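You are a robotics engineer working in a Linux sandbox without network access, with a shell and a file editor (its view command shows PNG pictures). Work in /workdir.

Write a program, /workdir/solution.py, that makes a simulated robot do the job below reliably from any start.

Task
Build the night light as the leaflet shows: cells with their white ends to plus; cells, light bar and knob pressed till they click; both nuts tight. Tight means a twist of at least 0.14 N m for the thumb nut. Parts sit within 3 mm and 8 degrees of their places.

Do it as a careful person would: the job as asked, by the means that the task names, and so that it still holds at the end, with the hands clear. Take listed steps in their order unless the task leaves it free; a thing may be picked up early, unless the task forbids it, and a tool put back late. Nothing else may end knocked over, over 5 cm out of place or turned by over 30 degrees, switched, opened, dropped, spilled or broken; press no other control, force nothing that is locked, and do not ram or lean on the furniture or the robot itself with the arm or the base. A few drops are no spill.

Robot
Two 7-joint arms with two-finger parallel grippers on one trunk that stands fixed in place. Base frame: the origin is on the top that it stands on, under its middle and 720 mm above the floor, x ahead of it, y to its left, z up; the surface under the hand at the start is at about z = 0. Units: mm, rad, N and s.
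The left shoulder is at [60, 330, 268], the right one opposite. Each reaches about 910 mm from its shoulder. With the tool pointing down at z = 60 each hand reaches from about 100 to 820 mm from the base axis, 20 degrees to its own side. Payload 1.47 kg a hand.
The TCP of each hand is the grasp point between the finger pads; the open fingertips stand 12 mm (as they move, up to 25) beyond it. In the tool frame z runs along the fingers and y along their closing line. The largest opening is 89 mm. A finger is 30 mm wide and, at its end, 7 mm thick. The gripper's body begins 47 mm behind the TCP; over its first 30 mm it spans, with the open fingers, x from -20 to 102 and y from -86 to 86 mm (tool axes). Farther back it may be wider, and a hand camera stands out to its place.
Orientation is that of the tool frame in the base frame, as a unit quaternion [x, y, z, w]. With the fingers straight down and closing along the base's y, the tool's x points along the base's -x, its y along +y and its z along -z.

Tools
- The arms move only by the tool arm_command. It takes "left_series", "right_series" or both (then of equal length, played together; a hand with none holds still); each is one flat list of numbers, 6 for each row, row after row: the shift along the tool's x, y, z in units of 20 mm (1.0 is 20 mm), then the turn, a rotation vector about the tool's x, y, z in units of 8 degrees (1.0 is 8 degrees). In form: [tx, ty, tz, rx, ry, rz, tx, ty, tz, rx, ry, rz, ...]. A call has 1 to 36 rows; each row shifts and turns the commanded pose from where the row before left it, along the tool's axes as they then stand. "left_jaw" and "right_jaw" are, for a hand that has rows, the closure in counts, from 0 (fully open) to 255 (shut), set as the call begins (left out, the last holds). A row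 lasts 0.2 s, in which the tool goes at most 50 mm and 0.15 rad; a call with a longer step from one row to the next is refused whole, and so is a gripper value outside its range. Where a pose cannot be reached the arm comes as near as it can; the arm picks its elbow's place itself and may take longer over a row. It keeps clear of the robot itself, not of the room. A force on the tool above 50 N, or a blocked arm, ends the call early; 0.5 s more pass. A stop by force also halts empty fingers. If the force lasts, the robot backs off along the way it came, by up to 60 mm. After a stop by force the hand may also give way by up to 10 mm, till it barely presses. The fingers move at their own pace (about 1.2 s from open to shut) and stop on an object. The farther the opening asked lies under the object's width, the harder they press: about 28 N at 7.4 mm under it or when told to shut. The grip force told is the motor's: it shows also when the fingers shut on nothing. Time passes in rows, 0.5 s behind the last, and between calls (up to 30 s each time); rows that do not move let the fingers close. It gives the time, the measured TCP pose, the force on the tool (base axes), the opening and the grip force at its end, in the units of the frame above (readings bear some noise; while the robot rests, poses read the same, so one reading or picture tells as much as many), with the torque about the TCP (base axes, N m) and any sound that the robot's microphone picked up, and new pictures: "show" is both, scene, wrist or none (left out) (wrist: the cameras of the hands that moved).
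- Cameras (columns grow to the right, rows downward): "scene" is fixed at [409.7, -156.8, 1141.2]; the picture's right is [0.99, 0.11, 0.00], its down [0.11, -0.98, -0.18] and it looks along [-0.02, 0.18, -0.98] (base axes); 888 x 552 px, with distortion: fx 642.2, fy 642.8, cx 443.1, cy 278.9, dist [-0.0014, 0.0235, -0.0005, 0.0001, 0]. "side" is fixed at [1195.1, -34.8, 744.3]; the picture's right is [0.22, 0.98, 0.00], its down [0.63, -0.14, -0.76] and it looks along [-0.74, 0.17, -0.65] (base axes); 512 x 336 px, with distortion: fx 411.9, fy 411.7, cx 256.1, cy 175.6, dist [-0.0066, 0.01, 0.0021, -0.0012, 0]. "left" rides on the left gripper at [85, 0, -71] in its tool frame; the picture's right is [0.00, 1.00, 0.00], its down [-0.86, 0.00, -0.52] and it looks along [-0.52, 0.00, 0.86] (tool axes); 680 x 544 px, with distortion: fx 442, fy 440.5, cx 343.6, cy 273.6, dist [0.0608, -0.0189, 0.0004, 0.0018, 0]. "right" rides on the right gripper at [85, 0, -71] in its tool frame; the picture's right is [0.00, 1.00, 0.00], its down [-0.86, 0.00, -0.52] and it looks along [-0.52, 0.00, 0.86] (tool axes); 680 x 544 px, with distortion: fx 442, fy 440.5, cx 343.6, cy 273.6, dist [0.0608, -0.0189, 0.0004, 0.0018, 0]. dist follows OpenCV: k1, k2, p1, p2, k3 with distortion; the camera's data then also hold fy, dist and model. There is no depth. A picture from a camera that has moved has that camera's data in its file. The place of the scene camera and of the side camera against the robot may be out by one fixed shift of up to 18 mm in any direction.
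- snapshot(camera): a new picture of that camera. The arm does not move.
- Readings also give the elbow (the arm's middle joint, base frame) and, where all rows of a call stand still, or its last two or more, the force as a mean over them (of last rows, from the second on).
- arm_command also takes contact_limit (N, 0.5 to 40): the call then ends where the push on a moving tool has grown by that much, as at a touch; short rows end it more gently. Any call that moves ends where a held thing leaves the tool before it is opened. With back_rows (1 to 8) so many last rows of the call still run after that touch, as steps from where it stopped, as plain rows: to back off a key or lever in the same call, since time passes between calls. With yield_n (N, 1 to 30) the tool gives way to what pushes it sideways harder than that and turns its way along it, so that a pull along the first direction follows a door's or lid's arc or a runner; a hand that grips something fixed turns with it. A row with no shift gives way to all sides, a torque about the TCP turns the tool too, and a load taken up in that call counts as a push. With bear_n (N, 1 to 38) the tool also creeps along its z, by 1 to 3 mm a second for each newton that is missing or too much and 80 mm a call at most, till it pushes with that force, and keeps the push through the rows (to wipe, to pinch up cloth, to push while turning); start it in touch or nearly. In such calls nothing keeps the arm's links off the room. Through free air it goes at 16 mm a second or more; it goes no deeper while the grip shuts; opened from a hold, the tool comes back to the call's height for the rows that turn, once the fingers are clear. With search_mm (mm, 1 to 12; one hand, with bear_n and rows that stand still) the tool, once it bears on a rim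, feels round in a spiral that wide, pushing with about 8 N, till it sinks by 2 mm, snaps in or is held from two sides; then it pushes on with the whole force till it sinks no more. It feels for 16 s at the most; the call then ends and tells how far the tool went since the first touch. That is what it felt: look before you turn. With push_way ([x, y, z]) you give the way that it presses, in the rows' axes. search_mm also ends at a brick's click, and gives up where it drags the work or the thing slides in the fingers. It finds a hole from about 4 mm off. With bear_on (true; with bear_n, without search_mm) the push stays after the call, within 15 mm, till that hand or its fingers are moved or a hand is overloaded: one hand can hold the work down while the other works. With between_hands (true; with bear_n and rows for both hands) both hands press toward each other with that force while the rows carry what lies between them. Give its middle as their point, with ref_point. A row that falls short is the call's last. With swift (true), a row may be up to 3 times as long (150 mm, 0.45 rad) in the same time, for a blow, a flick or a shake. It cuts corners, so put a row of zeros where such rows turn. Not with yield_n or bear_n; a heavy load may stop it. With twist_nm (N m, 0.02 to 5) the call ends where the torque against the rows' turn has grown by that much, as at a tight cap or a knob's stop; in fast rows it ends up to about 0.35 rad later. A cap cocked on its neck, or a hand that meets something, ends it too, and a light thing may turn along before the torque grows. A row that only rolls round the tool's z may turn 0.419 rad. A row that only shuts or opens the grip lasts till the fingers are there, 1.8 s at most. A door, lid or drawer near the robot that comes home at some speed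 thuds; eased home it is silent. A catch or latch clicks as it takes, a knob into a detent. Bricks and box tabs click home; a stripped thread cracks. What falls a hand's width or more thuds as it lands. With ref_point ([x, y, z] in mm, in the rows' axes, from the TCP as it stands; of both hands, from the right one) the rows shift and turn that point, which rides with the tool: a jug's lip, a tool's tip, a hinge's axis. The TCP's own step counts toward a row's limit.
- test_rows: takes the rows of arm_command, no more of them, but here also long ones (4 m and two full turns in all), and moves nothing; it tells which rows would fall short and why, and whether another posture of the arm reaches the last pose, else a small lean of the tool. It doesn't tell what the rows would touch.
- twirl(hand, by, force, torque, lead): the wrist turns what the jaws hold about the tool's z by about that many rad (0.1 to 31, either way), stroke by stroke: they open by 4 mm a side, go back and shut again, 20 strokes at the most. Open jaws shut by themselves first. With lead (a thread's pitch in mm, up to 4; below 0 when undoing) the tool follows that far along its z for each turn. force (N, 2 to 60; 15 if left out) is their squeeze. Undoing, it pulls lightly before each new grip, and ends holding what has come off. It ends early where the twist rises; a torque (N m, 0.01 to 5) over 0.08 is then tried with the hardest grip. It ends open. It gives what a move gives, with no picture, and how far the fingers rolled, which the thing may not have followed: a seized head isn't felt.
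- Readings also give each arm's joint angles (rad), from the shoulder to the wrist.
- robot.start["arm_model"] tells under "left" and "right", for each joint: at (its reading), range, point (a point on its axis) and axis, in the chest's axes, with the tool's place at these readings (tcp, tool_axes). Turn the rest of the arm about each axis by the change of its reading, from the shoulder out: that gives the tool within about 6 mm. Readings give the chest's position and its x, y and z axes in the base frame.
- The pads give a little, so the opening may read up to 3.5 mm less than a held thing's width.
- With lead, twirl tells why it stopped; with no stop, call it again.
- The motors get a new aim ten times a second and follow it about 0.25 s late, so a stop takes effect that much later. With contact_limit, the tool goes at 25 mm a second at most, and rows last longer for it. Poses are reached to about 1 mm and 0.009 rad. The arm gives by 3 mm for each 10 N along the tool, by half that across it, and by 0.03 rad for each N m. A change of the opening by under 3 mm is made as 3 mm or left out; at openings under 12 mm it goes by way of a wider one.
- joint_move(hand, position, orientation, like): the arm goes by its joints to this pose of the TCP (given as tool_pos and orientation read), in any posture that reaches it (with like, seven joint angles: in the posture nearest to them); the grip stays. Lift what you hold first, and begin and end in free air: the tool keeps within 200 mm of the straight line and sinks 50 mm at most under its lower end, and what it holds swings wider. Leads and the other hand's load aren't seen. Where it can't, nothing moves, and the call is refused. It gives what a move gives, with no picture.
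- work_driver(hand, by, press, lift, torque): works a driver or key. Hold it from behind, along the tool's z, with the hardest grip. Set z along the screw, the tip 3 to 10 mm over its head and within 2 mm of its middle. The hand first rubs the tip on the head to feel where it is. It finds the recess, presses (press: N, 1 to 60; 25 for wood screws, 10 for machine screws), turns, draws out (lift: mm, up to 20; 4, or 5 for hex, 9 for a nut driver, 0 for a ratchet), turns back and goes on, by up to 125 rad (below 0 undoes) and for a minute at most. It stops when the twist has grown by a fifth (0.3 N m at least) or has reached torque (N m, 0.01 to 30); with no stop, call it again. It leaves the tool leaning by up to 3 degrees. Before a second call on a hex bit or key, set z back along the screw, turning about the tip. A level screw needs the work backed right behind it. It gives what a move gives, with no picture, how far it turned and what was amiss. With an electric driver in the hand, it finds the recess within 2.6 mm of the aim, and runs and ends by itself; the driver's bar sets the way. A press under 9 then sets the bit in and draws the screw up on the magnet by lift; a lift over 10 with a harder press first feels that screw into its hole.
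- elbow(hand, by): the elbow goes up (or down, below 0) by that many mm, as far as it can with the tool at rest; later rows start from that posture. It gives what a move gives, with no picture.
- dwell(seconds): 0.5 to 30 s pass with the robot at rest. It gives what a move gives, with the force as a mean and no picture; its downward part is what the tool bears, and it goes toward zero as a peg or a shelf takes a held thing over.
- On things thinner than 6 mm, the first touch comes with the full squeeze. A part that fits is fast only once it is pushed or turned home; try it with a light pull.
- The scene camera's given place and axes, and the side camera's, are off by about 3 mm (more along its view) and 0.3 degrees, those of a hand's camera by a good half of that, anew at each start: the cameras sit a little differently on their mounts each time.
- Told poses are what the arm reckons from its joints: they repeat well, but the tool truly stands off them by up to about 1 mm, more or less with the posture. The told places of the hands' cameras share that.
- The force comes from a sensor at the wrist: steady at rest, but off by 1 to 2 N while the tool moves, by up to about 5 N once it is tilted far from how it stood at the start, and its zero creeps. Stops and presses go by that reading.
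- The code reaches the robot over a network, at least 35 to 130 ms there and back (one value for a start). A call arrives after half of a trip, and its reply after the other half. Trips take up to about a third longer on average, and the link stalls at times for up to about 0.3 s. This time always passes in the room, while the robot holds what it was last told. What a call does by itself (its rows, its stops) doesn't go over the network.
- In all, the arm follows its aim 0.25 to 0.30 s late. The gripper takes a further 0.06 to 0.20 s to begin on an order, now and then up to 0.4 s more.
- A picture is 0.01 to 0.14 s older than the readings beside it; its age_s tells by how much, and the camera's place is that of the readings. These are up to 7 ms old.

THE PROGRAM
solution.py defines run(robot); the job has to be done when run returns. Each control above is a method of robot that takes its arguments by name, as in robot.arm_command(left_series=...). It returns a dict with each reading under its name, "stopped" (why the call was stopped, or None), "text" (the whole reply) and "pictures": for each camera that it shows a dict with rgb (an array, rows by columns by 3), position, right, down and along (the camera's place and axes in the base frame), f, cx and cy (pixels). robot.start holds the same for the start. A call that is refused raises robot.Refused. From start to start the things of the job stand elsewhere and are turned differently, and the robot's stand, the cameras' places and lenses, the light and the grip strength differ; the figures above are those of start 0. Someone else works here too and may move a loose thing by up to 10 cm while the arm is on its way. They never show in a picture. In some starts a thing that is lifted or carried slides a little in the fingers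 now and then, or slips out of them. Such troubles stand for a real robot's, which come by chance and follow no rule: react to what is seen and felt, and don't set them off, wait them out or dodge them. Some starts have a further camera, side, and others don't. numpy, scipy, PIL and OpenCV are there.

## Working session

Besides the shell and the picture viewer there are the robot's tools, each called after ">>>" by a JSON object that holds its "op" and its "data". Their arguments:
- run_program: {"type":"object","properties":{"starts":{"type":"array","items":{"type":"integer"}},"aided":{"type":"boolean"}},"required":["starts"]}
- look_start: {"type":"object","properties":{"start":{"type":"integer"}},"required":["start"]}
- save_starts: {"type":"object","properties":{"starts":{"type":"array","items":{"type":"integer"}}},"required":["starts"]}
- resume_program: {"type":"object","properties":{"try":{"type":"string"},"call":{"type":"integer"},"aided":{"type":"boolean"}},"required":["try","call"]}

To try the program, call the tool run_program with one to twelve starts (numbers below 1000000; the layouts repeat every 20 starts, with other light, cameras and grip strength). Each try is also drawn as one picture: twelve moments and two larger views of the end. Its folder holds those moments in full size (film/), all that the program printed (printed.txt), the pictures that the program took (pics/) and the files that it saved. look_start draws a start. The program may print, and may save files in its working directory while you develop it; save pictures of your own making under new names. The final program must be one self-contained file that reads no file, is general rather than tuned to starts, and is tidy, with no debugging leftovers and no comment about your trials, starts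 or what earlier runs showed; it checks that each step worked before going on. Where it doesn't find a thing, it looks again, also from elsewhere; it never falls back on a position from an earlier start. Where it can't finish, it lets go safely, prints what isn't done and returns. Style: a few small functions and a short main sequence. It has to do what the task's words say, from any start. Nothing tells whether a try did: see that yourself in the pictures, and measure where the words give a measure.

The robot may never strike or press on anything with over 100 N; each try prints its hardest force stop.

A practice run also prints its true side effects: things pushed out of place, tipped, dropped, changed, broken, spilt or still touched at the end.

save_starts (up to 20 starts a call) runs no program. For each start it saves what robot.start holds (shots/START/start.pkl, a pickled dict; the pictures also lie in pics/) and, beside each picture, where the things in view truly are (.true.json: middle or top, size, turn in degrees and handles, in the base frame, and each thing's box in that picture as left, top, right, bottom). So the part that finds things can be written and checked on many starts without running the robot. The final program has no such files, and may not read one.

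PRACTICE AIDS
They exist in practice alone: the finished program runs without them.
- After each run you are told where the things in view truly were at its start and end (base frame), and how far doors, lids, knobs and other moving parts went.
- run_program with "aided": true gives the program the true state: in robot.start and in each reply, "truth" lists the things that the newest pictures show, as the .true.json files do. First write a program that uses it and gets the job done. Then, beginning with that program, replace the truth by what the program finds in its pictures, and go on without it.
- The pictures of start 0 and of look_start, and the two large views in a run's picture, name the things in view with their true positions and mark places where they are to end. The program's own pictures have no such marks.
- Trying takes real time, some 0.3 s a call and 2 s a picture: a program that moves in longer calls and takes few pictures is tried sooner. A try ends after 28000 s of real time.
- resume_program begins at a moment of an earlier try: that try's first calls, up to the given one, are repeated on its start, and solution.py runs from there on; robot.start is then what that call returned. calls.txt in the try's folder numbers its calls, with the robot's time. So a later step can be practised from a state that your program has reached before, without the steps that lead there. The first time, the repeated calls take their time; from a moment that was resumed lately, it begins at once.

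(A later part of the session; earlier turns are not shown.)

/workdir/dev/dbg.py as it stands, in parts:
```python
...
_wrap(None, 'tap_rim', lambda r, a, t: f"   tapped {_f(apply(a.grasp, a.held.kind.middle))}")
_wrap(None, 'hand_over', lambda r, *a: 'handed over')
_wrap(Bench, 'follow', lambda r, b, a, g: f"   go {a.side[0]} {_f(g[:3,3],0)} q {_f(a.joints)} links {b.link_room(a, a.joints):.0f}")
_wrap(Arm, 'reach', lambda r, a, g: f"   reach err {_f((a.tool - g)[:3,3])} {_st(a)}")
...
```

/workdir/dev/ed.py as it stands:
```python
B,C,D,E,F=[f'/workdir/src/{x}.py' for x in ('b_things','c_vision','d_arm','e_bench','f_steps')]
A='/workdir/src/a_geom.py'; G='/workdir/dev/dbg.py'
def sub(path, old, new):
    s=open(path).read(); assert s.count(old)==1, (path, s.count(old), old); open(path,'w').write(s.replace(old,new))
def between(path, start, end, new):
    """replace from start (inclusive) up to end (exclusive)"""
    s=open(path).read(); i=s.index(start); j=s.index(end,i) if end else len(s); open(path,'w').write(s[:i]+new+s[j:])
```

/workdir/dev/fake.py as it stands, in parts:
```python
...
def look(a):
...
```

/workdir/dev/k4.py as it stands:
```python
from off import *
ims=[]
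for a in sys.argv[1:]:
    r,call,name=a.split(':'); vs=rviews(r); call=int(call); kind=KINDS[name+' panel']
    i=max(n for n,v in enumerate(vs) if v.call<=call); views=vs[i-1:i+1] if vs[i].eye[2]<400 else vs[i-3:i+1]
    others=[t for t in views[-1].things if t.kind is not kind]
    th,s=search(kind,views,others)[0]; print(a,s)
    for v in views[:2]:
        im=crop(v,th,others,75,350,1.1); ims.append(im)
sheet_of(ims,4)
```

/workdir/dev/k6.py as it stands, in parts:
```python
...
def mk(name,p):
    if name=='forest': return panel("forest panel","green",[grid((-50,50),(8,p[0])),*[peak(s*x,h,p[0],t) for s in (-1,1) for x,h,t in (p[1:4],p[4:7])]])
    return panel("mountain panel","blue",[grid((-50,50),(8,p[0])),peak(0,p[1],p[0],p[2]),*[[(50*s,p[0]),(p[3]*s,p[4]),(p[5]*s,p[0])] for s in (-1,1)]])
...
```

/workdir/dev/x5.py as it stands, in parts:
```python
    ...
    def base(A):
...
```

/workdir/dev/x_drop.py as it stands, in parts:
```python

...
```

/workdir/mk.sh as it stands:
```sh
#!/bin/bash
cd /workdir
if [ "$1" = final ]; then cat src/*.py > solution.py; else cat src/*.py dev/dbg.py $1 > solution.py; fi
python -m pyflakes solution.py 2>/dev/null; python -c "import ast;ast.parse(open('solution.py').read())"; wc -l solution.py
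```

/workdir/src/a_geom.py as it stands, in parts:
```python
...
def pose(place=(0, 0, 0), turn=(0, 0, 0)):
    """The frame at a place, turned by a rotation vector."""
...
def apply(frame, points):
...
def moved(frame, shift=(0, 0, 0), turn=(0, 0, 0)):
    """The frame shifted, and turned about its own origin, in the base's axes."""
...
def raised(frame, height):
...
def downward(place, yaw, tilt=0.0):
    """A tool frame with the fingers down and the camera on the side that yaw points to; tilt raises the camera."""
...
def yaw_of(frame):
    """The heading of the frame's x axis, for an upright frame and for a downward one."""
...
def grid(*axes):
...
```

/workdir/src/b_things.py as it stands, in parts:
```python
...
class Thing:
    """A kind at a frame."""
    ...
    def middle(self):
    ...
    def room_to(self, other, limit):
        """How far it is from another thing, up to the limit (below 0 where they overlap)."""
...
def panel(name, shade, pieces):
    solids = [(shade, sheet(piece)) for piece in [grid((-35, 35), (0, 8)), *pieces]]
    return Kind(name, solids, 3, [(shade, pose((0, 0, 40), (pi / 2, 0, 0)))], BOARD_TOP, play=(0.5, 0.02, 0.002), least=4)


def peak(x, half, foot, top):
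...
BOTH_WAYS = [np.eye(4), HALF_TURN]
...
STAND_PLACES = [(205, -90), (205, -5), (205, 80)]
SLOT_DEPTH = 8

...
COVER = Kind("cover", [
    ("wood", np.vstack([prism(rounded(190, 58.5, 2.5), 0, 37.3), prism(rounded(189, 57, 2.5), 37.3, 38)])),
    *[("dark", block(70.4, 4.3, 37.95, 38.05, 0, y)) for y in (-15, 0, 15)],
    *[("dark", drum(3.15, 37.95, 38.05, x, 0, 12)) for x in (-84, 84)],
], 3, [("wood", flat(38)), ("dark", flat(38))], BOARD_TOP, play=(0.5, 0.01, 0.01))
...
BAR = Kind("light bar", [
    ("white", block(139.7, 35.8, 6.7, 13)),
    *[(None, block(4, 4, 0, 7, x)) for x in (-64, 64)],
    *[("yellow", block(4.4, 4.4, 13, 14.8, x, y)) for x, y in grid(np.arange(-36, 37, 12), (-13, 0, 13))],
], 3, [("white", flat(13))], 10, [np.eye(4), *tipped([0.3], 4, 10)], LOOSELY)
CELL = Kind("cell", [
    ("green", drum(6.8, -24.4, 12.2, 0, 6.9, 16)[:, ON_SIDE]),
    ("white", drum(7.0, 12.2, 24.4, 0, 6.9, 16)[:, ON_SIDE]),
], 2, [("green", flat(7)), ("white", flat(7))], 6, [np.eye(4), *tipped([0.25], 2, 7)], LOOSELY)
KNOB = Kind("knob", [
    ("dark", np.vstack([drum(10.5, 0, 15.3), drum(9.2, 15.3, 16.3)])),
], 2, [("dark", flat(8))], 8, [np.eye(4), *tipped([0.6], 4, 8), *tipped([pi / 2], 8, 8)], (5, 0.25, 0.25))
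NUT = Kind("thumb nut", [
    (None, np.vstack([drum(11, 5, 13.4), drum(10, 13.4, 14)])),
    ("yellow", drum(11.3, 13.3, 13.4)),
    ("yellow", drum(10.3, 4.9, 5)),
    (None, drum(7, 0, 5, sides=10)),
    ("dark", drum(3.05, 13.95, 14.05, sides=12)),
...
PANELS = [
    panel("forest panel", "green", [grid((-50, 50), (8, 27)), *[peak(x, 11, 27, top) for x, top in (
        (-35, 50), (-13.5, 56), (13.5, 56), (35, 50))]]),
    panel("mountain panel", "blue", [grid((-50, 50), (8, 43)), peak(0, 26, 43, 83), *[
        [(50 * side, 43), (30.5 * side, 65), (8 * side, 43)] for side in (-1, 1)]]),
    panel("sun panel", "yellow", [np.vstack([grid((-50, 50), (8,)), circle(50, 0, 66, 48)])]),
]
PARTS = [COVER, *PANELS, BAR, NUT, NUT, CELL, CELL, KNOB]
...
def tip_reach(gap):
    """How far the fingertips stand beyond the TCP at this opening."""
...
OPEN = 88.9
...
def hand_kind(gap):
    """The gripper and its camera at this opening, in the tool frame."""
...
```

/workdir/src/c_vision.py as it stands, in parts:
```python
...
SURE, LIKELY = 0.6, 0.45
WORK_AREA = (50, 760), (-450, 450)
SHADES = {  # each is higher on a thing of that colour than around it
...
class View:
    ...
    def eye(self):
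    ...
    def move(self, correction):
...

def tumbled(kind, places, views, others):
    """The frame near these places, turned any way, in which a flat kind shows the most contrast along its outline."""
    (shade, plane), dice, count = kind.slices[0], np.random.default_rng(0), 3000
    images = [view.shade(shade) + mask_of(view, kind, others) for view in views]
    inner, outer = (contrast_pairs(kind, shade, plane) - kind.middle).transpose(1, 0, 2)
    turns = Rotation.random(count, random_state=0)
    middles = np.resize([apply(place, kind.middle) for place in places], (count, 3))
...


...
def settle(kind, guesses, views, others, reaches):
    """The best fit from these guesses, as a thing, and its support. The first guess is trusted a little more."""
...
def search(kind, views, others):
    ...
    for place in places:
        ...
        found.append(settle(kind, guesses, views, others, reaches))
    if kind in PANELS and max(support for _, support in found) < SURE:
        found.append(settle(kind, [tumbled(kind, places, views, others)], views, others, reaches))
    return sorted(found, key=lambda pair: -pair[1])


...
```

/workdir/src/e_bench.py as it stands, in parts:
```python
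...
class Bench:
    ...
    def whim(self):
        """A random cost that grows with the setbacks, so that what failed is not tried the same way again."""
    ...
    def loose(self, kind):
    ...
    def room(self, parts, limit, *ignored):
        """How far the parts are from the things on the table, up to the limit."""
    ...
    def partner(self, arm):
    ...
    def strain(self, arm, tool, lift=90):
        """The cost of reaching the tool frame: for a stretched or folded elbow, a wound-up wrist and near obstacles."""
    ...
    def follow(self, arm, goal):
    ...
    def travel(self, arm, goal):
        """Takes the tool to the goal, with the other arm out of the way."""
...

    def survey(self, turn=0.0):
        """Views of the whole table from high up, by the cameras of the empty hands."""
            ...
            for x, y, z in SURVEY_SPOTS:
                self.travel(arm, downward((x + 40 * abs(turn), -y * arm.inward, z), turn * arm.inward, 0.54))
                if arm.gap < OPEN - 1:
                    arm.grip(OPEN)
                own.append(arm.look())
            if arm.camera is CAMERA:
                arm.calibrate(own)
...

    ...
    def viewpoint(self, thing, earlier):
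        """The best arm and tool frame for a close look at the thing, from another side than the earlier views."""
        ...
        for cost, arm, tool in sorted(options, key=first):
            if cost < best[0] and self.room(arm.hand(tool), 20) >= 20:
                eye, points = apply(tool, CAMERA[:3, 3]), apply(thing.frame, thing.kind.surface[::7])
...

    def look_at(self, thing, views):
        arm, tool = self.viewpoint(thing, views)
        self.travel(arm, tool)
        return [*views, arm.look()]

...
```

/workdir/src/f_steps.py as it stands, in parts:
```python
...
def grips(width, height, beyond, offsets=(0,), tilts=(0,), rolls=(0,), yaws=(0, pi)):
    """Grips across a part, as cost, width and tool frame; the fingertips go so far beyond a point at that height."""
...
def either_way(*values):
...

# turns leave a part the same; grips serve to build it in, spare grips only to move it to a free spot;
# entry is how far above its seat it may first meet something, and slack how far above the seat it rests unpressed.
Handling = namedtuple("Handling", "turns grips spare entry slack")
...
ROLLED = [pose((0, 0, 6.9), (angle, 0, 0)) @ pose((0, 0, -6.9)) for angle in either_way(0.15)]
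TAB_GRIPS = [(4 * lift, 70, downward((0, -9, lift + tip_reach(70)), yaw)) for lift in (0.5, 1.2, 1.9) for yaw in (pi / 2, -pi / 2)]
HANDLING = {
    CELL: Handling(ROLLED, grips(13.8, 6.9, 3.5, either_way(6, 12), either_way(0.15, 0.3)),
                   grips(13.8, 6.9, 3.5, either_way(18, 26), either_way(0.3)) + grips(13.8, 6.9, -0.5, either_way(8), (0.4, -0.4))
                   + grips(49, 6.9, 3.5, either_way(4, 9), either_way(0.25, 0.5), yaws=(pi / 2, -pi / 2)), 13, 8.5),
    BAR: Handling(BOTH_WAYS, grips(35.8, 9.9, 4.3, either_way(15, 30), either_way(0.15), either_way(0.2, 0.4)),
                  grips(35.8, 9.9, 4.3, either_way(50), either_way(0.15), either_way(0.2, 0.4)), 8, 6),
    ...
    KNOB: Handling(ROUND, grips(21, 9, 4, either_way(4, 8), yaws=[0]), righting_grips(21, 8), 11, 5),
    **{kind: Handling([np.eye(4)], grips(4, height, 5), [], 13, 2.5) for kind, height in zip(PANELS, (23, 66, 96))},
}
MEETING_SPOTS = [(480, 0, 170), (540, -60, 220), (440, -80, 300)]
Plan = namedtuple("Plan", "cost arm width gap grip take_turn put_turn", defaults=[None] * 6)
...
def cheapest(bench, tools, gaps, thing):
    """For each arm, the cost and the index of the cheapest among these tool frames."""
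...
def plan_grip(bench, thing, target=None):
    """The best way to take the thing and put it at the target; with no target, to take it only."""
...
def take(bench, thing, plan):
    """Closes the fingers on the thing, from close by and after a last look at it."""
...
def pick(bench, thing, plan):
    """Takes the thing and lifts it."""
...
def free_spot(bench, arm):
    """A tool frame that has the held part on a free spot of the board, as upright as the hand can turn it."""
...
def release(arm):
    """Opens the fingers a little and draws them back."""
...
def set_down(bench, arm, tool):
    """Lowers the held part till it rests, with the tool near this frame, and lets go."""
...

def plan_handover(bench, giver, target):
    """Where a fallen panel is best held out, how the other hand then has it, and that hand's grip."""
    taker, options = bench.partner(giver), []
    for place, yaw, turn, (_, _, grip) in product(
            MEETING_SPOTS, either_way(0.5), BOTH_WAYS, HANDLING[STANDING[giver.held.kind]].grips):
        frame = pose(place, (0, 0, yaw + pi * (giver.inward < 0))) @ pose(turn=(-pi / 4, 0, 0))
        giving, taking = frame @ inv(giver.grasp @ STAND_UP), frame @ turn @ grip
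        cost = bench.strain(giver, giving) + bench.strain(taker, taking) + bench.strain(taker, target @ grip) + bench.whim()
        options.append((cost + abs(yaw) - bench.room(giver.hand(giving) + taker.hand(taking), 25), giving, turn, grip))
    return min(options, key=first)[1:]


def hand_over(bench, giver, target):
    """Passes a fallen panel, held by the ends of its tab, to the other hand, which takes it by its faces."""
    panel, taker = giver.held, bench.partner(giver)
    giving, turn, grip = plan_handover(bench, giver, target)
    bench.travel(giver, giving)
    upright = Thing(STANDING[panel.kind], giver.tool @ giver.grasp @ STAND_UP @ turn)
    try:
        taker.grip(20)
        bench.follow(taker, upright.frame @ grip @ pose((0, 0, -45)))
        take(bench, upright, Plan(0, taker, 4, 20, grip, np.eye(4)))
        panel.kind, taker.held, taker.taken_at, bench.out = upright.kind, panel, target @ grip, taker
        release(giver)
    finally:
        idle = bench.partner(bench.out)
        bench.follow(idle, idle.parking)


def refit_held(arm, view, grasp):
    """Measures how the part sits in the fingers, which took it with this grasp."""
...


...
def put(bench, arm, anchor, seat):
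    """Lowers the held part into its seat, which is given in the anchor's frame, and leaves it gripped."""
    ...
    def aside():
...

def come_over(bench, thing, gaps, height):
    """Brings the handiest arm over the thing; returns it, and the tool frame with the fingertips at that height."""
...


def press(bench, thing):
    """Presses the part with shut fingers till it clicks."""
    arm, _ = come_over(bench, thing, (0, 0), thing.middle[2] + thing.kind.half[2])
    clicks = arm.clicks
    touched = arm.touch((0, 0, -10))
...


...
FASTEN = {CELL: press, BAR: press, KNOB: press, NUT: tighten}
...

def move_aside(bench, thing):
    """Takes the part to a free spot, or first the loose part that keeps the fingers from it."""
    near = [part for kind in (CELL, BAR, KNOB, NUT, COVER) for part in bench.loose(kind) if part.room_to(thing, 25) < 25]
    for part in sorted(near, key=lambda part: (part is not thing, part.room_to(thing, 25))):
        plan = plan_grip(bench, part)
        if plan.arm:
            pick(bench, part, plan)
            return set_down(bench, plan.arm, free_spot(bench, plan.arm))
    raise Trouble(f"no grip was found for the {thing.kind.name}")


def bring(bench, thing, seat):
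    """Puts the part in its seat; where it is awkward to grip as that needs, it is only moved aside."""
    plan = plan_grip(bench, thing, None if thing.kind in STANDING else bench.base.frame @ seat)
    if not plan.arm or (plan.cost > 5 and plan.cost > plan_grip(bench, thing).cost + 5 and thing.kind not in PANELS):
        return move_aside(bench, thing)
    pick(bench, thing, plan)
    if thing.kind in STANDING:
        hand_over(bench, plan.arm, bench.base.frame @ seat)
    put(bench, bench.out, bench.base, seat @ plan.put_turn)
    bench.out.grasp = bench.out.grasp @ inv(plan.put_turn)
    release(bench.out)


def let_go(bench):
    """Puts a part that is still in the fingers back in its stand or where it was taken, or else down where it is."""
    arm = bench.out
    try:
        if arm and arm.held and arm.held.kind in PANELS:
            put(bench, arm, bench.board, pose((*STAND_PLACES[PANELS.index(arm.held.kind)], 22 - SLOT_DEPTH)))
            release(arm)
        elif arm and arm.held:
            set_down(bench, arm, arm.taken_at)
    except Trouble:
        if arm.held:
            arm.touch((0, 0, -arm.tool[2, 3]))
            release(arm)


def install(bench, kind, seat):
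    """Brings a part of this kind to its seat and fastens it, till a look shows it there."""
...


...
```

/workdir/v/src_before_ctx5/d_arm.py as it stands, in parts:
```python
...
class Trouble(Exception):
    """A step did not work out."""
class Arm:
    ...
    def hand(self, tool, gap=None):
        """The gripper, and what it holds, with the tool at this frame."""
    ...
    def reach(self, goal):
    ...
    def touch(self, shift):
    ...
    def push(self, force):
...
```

```bash
cd /workdir; PYTHONPATH=dev python - <<'EOF'
from ed import *
between(B,'    panel("forest panel"','    panel("sun panel"','''    panel("forest panel", "green", [grid((-50, 50), (8, 26)), *[peak(x, 9.8, 26, top) for x, top in (
        (-36, 48.5), (-14, 55.5), (14, 55.5), (36, 48.5))]]),
    panel("mountain panel", "blue", [grid((-50, 50), (8, 43)), peak(0, 28.5, 43, 82.5), *[
        [(50 * side, 43), (31 * side, 65), (8 * side, 43)] for side in (-1, 1)]]),
''')
sub(B,'grid((-35, 35), (0, 8))','grid((-TAB / 2, TAB / 2), (0, SLOT_DEPTH))')
sub(B,'SLOT_DEPTH = 8','TAB, SLOT_DEPTH = 70, 8')
sub(C,'def tumbled(kind, places, views, others):','def tumbled(kind, places, views, others, seed):')
sub(C,'np.random.default_rng(0), 3000','np.random.default_rng(seed), 3000')
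sub(C,'Rotation.random(count, random_state=0)','Rotation.random(count, random_state=seed)')
sub(C,'''    if kind in PANELS and max(support for _, support in found) < SURE:
        found.append(settle(kind, [tumbled(kind, places, views, others)], views, others, reaches))
''','''    for seed in range(4 * (kind in PANELS)):
        if max(support for _, support in found) < SURE + 0.05:
            found.append(settle(kind, [tumbled(kind, places, views, others, seed)], views, others, reaches))
''')
sub(E,'''                self.travel(arm, downward((x + 40 * abs(turn), -y * arm.inward, z), turn * arm.inward, 0.54))
                if arm.gap < OPEN - 1:
                    arm.grip(OPEN)
                own.append(arm.look())
''','''                tool = downward((x + 40 * abs(turn), -y * arm.inward, z), turn * arm.inward, 0.54)
                own.append(self.look_from(arm, tool))
''')
sub(E,'''    def survey(self''','''    def look_from(self, arm, tool):
        self.travel(arm, tool)
        if arm.gap < OPEN - 1:
            arm.grip(OPEN)
        return arm.look()

    def survey(self''')
sub(E,'''        arm, tool = self.viewpoint(thing, views)
        self.travel(arm, tool)
        return [*views, arm.look()]''','''        return [*views, self.look_from(*self.viewpoint(thing, views))]''')
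sub(E,'self.room(arm.hand(tool), 20) >= 20','self.room(arm.hand(tool, OPEN), 20) >= 20')
between(F,'TAB_GRIPS =','HANDLING =','''TAB_GRIPS = [(4 * lift, TAB, face @ pose(turn=(pi / 2, 0, 0)) @ downward((0, -9, lift - 2 + tip_reach(TAB)), yaw))
             for lift, face, yaw in product((0.5, 1.2, 1.9), BOTH_WAYS, (pi / 2, -pi / 2))]
''')
between(F,'    **{kind: Handling([np.eye(4)], grips(4','}\nMEET','''    **{kind: Handling([np.eye(4)], face_grips(height), TAB_GRIPS + corner_grips(kind), 13, 2.5)
       for kind, height in zip(PANELS, (18, 55, 88))},
''')
sub(F,'''# turns leave''','''def face_grips(height):
    """Grips on a panel from above, with the fingertips at that height or, at a cost, higher up."""
    return [(extra / 5, *grip[1:]) for extra in (0, 10, 18) for grip in grips(4, height + extra, 0)]


def corner_grips(kind):
    """Grips on a panel's faces, at its outermost corner in any direction."""
    frames = [pose(turn=(0, angle, 0)) for angle in np.arange(12) * pi / 6]
    corners = [kind.surface[(kind.surface @ frame[:3, 2]).argmax()] * (1, 0, 1) for frame in frames]
    return [(3, 4, pose(corner) @ frame @ grip) for corner, frame in zip(corners, frames) for _, _, grip in grips(4, 0, 18)]


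# turns leave''')
between(F,'def plan_handover(','def refit_held(','''def plan_handover(bench, giver, target):
    """The best tool frame for holding a fallen panel out, and the grip for the hand that takes it to the target."""
    taker, options = bench.partner(giver), []
    for place, yaw, turn, (_, _, grip) in product(MEETING_SPOTS, either_way(0.5), BOTH_WAYS, HANDLING[giver.held.kind].grips[:2]):
        frame = pose(place, (0, 0, yaw + pi * (giver.inward < 0))) @ pose(turn=(-pi / 4, 0, 0)) @ turn
        giving, taking = frame @ inv(giver.grasp), frame @ grip
        cost = bench.strain(giver, giving) + bench.strain(taker, taking) + bench.strain(taker, target @ grip)
        cost += abs(yaw) + bench.whim() - bench.room(giver.hand(giving) + taker.hand(taking), 25)
        options += [(cost, giving, grip)] if giving[2, 2] < 0 else []
    return min(options, key=first)[1:]


def hand_over(bench, giver, target):
    """Passes a fallen panel, held by the ends of its tab, to the other hand, which takes it by its faces."""
    panel, taker = giver.held, bench.partner(giver)
    giving, grip = plan_handover(bench, giver, target)
    bench.travel(giver, giving)
    panel.frame = giver.tool @ giver.grasp
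    try:
        taker.grip(20)
        bench.follow(taker, panel.frame @ grip @ pose((0, 0, -45)))
        take(bench, panel, Plan(0, taker, 4, 20, grip, np.eye(4)))
        taker.taken_at, bench.out = target @ grip, taker
        release(giver)
    finally:
        idle = bench.partner(bench.out)
        bench.follow(idle, idle.parking)


''')
between(F,'def come_over(','def press(','''def top_of(thing):
    return apply(thing.frame, thing.kind.surface)[:, 2].max()


def come_over(bench, thing, gaps, height):
    """Brings the handiest arm over the thing; returns it, and the tool frame with the fingertips at that height."""
    place = (*thing.middle[:2], height + tip_reach(gaps[1]))
    tools = [downward(place, yaw_of(bench.base.frame) + n * pi / 2) for n in range(4)]
    best = cheapest(bench, tools, gaps, thing)
    arm = min(best, key=lambda arm: best[arm][0] + 0.7 * (arm is not bench.out))
    if best[arm][0] == np.inf:
        raise Trouble(f"the {thing.kind.name} is out of reach")
    above = raised(tools[best[arm][1]], top_of(thing) - height + 5)
    arm.grip(gaps[0])
    bench.travel(arm, raised(above, 30))
    arm.reach(above)
    return arm, tools[best[arm][1]]


def drag(bench, panel):
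    """Slides a fallen panel under the fingertips to where they can get at its tab."""
    arm, tool = come_over(bench, panel, (0, 0), panel.middle[2] + 2)

    def frees_tab(shift):
        way = [Thing(part.kind, moved(part.frame, shift * share + (0, 0, 3)))
               for share in (0.25, 0.5, 0.75, 1) for part in (panel, *arm.hand(tool))]
        hands = [Thing(hand_kind(TAB + 13), way[-2].frame @ grip) for _, _, grip in TAB_GRIPS[:4]]
        return bench.room(way, 1, panel) >= 1 and any(bench.room([hand], 7, panel) >= 7 for hand in hands)

    steps = np.arange(-120, 121, 15)
    shift = next(filter(frees_tab, sorted(grid(steps, steps, [0]), key=lambda shift: norm(shift) + 20 * bench.whim())), None)
    if shift is not None and arm.touch((0, 0, (tool - arm.tool)[2, 3] - 5)):
        arm.push(8)
        arm.move(moved(arm.aim, shift), 4)
        arm.push(0)
        panel.frame = moved(panel.frame, shift)
    arm.move(raised(arm.aim, 45))
    return shift is not None


''')
sub(F,'thing.middle[2] + thing.kind.half[2])\n    clicks','top_of(thing))\n    clicks')
between(F,'def move_aside(','def install(','''def move_aside(bench, thing):
    """Takes the part to a free spot, or first the loose part that keeps the fingers from it."""
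    near = [part for kind in (CELL, BAR, KNOB, NUT, COVER) for part in bench.loose(kind) if part.room_to(thing, 25) < 25]
    for part in dict.fromkeys([thing, *sorted(near, key=lambda part: part.room_to(thing, 25))]):
        plan = plan_grip(bench, part)
        if plan.arm:
            pick(bench, part, plan)
            return set_down(bench, plan.arm, free_spot(bench, plan.arm))
        if part.kind in PANELS and abs(part.frame[2, 1]) > 0.8 and drag(bench, part):
            return None
    raise Trouble(f"no grip was found for the {thing.kind.name}")


def bring(bench, thing, seat):
    """Puts the part in its seat; where it is awkward to grip as that needs, it is only moved aside."""
    target = bench.base.frame @ seat
    plan = plan_grip(bench, thing, target)
    if plan.cost > (20 if thing.kind in PANELS else 5):
        spare = plan_grip(bench, thing)
        if spare.width == TAB:
            plan = spare
        elif plan.cost >= spare.cost + 5:
            return move_aside(bench, thing)
    pick(bench, thing, plan)
    if plan.width == TAB:
        hand_over(bench, plan.arm, target)
    put(bench, bench.out, bench.base, seat @ plan.put_turn)
    bench.out.grasp = bench.out.grasp @ inv(plan.put_turn)
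    return release(bench.out)


def let_go(bench):
    """Puts a part that is still in the fingers back in its stand or where it was taken, or else down where it is."""
    arm = bench.out
    try:
        if arm and arm.held and arm.held.kind in PANELS and arm.grasp[2, 2] < -0.95:
            put(bench, arm, bench.board, pose((*STAND_PLACES[PANELS.index(arm.held.kind)], 22 - SLOT_DEPTH)))
            release(arm)
        elif arm and arm.held:
            set_down(bench, arm, arm.taken_at)
    except Trouble:
        if arm.held:
            arm.touch((0, 0, -arm.tool[2, 3]))
            release(arm)


''')
sub(G,"\n_wrap(None, 'hand_over'","\n_wrap(None, 'drag', lambda r, *a: f'dragged {r}')\n_wrap(None, 'hand_over'")
EOF
python dev/k4.py 017_start101:78:forest 017_start102:83:forest 017_start103:68:forest 017_start109:67:forest 017_start109:144:mountain; grep -A22 "plan forest panel detour" runs/017_start103/log.txt | head -60 | cut -c1-180
```

```text
017_start101:78:forest 0.674200886714372
017_start102:83:forest 0.8134349114363588
017_start103:68:forest 0.8255108359391291
017_start109:67:forest 0.6807476253737781
017_start109:144:mountain 0.7365196991519565
```

```bash
cd /workdir; grep -A48 "DRILL dropped mountain" runs/017_start103/log.txt | grep -v "refit board\|refit light" | cut -c1-180; grep -B22 -A22 "handed over" runs/017_start103/log.txt | tail -46 | grep -v "refit board"| cut -c1-180
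```

```text
#147 258s !!! TROUBLE DRILL dropped mountain panel at [509 74 189]
#148 259s    go l [462 28 190] q [0.6 0.1 0.0 2.0 -0.0 1.0 1.7] links 43
#150 266s    go l [396 10 190] q [0.6 0.0 0.2 2.1 -0.0 1.0 -2.9] links 41
#151 267s   refit base n2 0.70 [438.4 -13.5 39.6] yaw 44.9 lean 0.0 | d [0.4 0.5 0.6] yaw 45 tilt 0
#152 273s    go l [520 94 162] q [0.7 0.2 -0.3 2.0 0.1 1.0 1.5] links 45
#154 276s    go l [528 61 162] q [0.6 0.3 -0.0 1.9 0.0 1.0 -0.0] links 40
#155 277s   refit base n2 0.61 [438.3 -13.2 39.4] yaw 44.7 lean 0.0 | d [0.3 0.8 0.4] yaw 45 tilt 0
#155 277s   refit mountain panel n2 0.02 [507.8 73.8 52.4] yaw 46.1 lean 1.1 | d [-219.2 -220.2 10.4] yaw 45 tilt 0
#155 277s search mountain panel 0.24 [410.1 -4.4 49.6] yaw 58.5 lean 21.8 | d [-316.9 -298.4 7.6] yaw 45 tilt 0
#155 277s search mountain panel 0.17 [518.9 180.2 9.8] yaw -12.1 lean 2.7 | d [-208.1 -113.8 -32.2] yaw 45 tilt 0
#157 282s    go l [260 470 420] q [0.6 -1.0 -0.5 2.1 -0.4 2.0 0.7] links 41
#158 285s    go r [250 -130 430] q [1.2 -0.7 0.1 2.1 -0.5 1.8 1.7] links 45
#161 290s    go r [540 -150 380] q [0.6 -0.1 -0.0 1.9 -0.5 1.1 1.2] links 45
#164 294s    go r [260 -470 420] q [0.6 -1.0 -0.5 2.0 -0.4 2.0 0.7] links 45
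#165 297s    go l [250 130 430] q [1.2 -0.6 0.1 2.1 -0.5 1.8 1.7] links 45
#168 301s    go l [540 150 380] q [0.6 -0.1 -0.0 1.9 -0.5 1.2 1.2] links 41
#169 302s search mountain panel 0.84 [723.3 289.6 41.5] yaw 43.8 lean 1.3 | d [-3.7 -4.4 -0.5] yaw 45 tilt 0
#169 302s search mountain panel 0.80 [520.6 269.2 8.8] yaw 134.5 lean 5.9 | d [-206.4 -24.8 -33.2] yaw 45 tilt 0
#171 309s    go l [715 294 153] q [0.6 0.6 -0.7 1.6 0.7 0.9 -0.9] links 29
#173 312s    go l [696 242 139] q [0.6 0.7 -0.5 1.5 -0.0 0.9 -1.9] links 28
#174 312s   refit mountain panel n2 0.85 [727.6 294.3 42.0] yaw 44.8 lean 0.2 | d [0.6 0.3 0.0] yaw 45 tilt 0
#174 312s seat? mountain panel inf miss [301.9 294.8 -49.9]
#174 312s plan mountain panel direct 7.2 left gap 17 grip [-0.0 -0.0 85.9] z [0.00 0.00 -1.00] tool z [0.00 -0.00 -1.00]
#174 312s plan mountain panel detour 6.7 left gap 17 grip [0.0 0.0 85.9] z [0.00 -0.00 -1.00] tool z [0.00 -0.00 -1.00]
#176 316s    go l [727 295 131] q [0.0 0.8 0.0 1.2 -0.0 1.2 -2.3] links 9
#178 318s    reach err [-0.2 0.1 -0.1] l [728.0 295.3 112.4] gap 16.8 F [0.0 0.0 0.0] Mz 0.01
#179 321s    touch False l [728.1 294.4 86.0] gap 16.8 F [0.1 0.2 0.0] Mz 0.02
#180 323s picked mountain panel last look 0.88 [728.3 295.1 42.1] yaw 44.9 lean 0.1 in tool [-0.5 0.0 43.3] gap 4.0 F [0.1 0.0 0.0]
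#185 332s    go l [394 31 178] q [0.5 -0.0 0.2 2.2 -0.0 0.9 -1.6] links 39
#186 333s   held 0.79 in tool [-0.5 0.1 42.4] turn [0.0 0.0 0.0] [394.2 32.0 135.7] yaw 44.7 lean 0.3 | d [1.2 1.0 0.7] yaw 44 tilt 0
#186 333s   refit base n1 0.67 [438.7 -13.4 39.2] yaw 44.9 lean 0.0 | d [0.7 0.6 0.2] yaw 45 tilt 0
#187 334s    go l [426 -1 161] q [0.7 0.2 0.0 2.1 -0.0 0.9 -1.6] links 45
#188 335s   held 0.77 in tool [-0.5 0.2 42.4] turn [0.0 0.0 0.0] [426.3 -0.6 118.9] yaw 44.8 lean 0.2 | d [1.3 1.4 0.9] yaw 44 tilt 0
#188 335s   refit base n2 0.72 [438.9 -13.4 39.2] yaw 44.9 lean 0.0 | d [0.9 0.6 0.2] yaw 45 tilt 0
#189 336s    reach err [0.1 0.2 -0.5] l [422.0 3.2 157.6] gap 4.0 F [0.0 0.0 0.0] Mz 0.01
#190 339s     >> stopped in row 11 (left hand): the force on the tool changed by as much as was asked; the commanded pose now lies on the row's line, as far along as the tool got
#190 339s    touch True l [422.3 2.8 143.2] gap 4.0 F [0.1 -0.1 0.7] Mz 0.0
#191 340s    tapped [-0.5 0.2 43.5]
#192 341s    reach err [0.1 0.1 0.1] l [426.2 -1.1 153.3] gap 4.0 F [0.0 0.0 0.0] Mz 0.0
#193 344s     >> stopped in row 12 (left hand): the force on the tool changed by as much as was asked; the commanded pose now lies on the row's line, as far along as the tool got
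#193 344s    touch True l [426.2 -1.1 134.8] gap 4.0 F [0.2 -0.1 1.0] Mz 0.02
#195 347s released
#196 348s    go l [406 -12 201] q [0.7 0.1 0.1 2.0 -0.0 1.0 -1.8] links 45
#198 351s    go l [422 8 203] q [0.6 -0.1 0.1 2.3 0.2 0.6 -0.5] links 45
#199 352s   refit base n2 0.72 [438.7 -13.6 39.5] yaw 45.0 lean 0.0 | d [0.7 0.4 0.5] yaw 45 tilt 0
#199 352s   refit mountain panel n2 0.69 [425.5 -1.4 92.0] yaw 44.7 lean 0.3 | d [0.5 0.6 1.0] yaw 45 tilt 0
#199 352s seat? mountain panel -0.0 miss [-0.6 -0.4 -0.0]
--
#244 432s    go l [250 130 430] q [1.2 -0.6 0.1 2.1 -0.5 1.8 1.7] links 45
#247 436s    go l [540 150 380] q [0.6 -0.1 -0.0 1.9 -0.5 1.2 1.2] links 41
#248 437s search sun panel 0.39 [270.9 -138.0 68.0] yaw 37.1 lean 9.8 | d [-18.1 23.0 45.0] yaw 139 tilt 90
#248 437s search sun panel 0.85 [289.8 -160.1 23.4] yaw -40.4 lean 1.9 | d [0.8 0.9 0.4] yaw 139 tilt 90
#249 442s    go l [315 -146 142] q [1.1 0.3 0.0 1.9 -0.0 0.9 1.6] links 45
#251 446s    go l [304 -185 142] q [1.1 0.4 0.0 1.7 -0.0 1.0 0.1] links 45
#252 447s   refit light bar n2 0.85 [311.5 -248.5 20.8] yaw 42.9 lean 11.6 | d [0.5 0.5 0.8] yaw -137 tilt 11
#252 447s   refit sun panel n2 0.83 [289.4 -160.7 23.8] yaw -40.7 lean 0.5 | d [0.4 0.3 0.8] yaw 139 tilt 90
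#252 447s seat? sun panel inf miss [-84.9 -211.7 -28.7]
#252 447s plan sun panel direct 3.0 left gap 83 grip [0.0 -9.0 19.1] z [0.00 -0.00 -1.00] tool z [0.01 0.00 -1.00]
#254 452s    go l [245 -212 86] q [1.2 0.5 0.0 1.8 -0.0 0.9 2.1] links 45
#259 457s    reach err [0.1 -0.0 0.1] l [245.6 -212.2 56.7] gap 82.7 F [0.0 0.0 0.0] Mz 0.01
#260 460s    touch False l [245.5 -212.3 40.0] gap 82.7 F [0.0 0.0 -0.1] Mz 0.01
#261 462s picked sun panel last look 0.93 [289.3 -161.3 23.7] yaw -40.5 lean 0.3 in tool [67.1 0.0 17.2] gap 69.9 F [0.1 0.1 0.0]
#266 473s    go l [440 -62 305] q [0.6 -0.1 -0.0 2.1 0.9 0.8 -1.5] links 45
#269 478s    go r [440 -193 414] q [-0.1 -0.3 0.0 2.0 0.8 1.6 -0.2] links 45
#272 481s    reach err [0.1 -0.4 -0.2] r [440.4 -181.1 399.6] gap 20.4 F [0.0 0.0 0.0] Mz -0.26
#273 485s    touch False r [440.2 -162.2 380.7] gap 20.4 F [0.6 -0.3 0.0] Mz -0.2
#274 486s picked sun panel last look 0.85 [440.2 -121.2 340.7] yaw 0.8 lean 45.2 in tool [0.0 0.0 57.3] gap 4.0 F [0.5 -0.2 0.0]
#276 489s released
#278 493s    go l [260 470 420] q [0.6 -1.0 -0.5 2.0 -0.4 2.0 0.7] links 41
#278 493s handed over
#281 497s    go r [383 42 209] q [0.8 0.1 0.0 2.0 0.0 1.1 0.1] links 45
#282 498s   held 0.87 in tool [0.0 -0.1 57.3] turn [0.0 -0.0 -0.1] [383.5 42.3 151.4] yaw 44.6 lean 0.3 | d [0.5 0.3 0.4] yaw 45 tilt 0
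#282 498s   refit base n1 0.61 [437.2 -13.6 38.8] yaw 44.8 lean 0.0 | d [-0.8 0.4 -0.2] yaw 45 tilt 0
#283 499s    go r [414 10 192] q [0.8 0.1 0.0 2.0 0.0 1.0 -0.0] links 45
#284 500s   held 0.85 in tool [0.0 -0.1 57.1] turn [0.0 -0.0 -0.1] [413.8 9.9 134.7] yaw 44.8 lean 0.2 | d [0.8 0.9 0.7] yaw 45 tilt 0
#284 500s   refit base n2 0.64 [437.3 -13.8 38.5] yaw 44.8 lean 0.0 | d [-0.7 0.2 -0.5] yaw 45 tilt 0
#288 504s    reach err [-0.2 0.6 0.1] r [409.7 14.3 188.7] gap 4.0 F [0.0 0.0 0.0] Mz 0.0
#289 507s     >> stopped in row 10 (right hand): the force on the tool changed by as much as was asked; the commanded pose now lies on the row's line, as far along as the tool got
#289 507s    touch True r [410.1 14.0 173.8] gap 4.0 F [0.1 0.3 0.3] Mz 0.0
#290 508s    tapped [0.0 -0.1 58.3]
#294 512s    reach err [0.5 0.5 0.4] r [414.7 9.9 184.2] gap 4.0 F [0.0 0.0 0.0] Mz 0.0
#295 515s     >> stopped in row 12 (right hand): the force on the tool changed by as much as was asked; the commanded pose now lies on the row's line, as far along as the tool got
#295 515s    touch True r [414.8 9.8 165.3] gap 4.0 F [1.0 -0.2 0.6] Mz 0.01
#297 518s released
#298 520s    go r [429 35 225] q [0.7 0.2 0.0 1.8 -0.0 1.1 -0.3] links 45
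#300 523s    go r [440 -5 225] q [0.8 0.1 -0.1 1.9 0.0 1.1 1.2] links 45
#301 524s   refit base n2 0.55 [437.7 -13.2 38.7] yaw 44.9 lean 0.0 | d [-0.3 0.8 -0.3] yaw 45 tilt 0
#301 524s   refit sun panel n2 0.88 [414.0 9.7 107.4] yaw 45.0 lean 0.2 | d [0.0 0.7 -0.6] yaw 45 tilt 0
#301 524s seat? sun panel -0.3 miss [-0.5 -0.4 -0.3]
#301 524s === DONE sun panel (12 cpu)
#303 527s    go r [260 -470 420] q [0.6 -1.0 -0.5 2.1 -0.4 2.0 0.7] links 45
#303 527s END real 683 cpu 53
```

```bash
cd /workdir; PYTHONPATH=dev python - <<'EOF'
from ed import *
sub(C,'WORK_AREA = (50, 760), (-450, 450)','WORK_AREA = (40, 820), (-500, 500)')
EOF
cat dev/x_drop.py > dev/x_dropB.py; cat >> dev/x_dropB.py <<'EOF'
_DROP = PARTS
STEPS = [STEPS[0], STEPS[2], STEPS[3], (NUT, (84, 18, 52)), *STEPS[6:]]
FASTEN[NUT] = lambda bench, nut: True
_install = install
def install(bench, kind, seat):
    try: _install(bench, kind, seat)
    except Trouble as t:
        print('FAILED', t)
        if kind is COVER: raise
import builtins
def print(*a):
    if 'FAILED' in a or 'CRASH' in a: builtins.print(*a)
EOF
./mk.sh dev/x_dropB.py
```

```text
1524 solution.py
```

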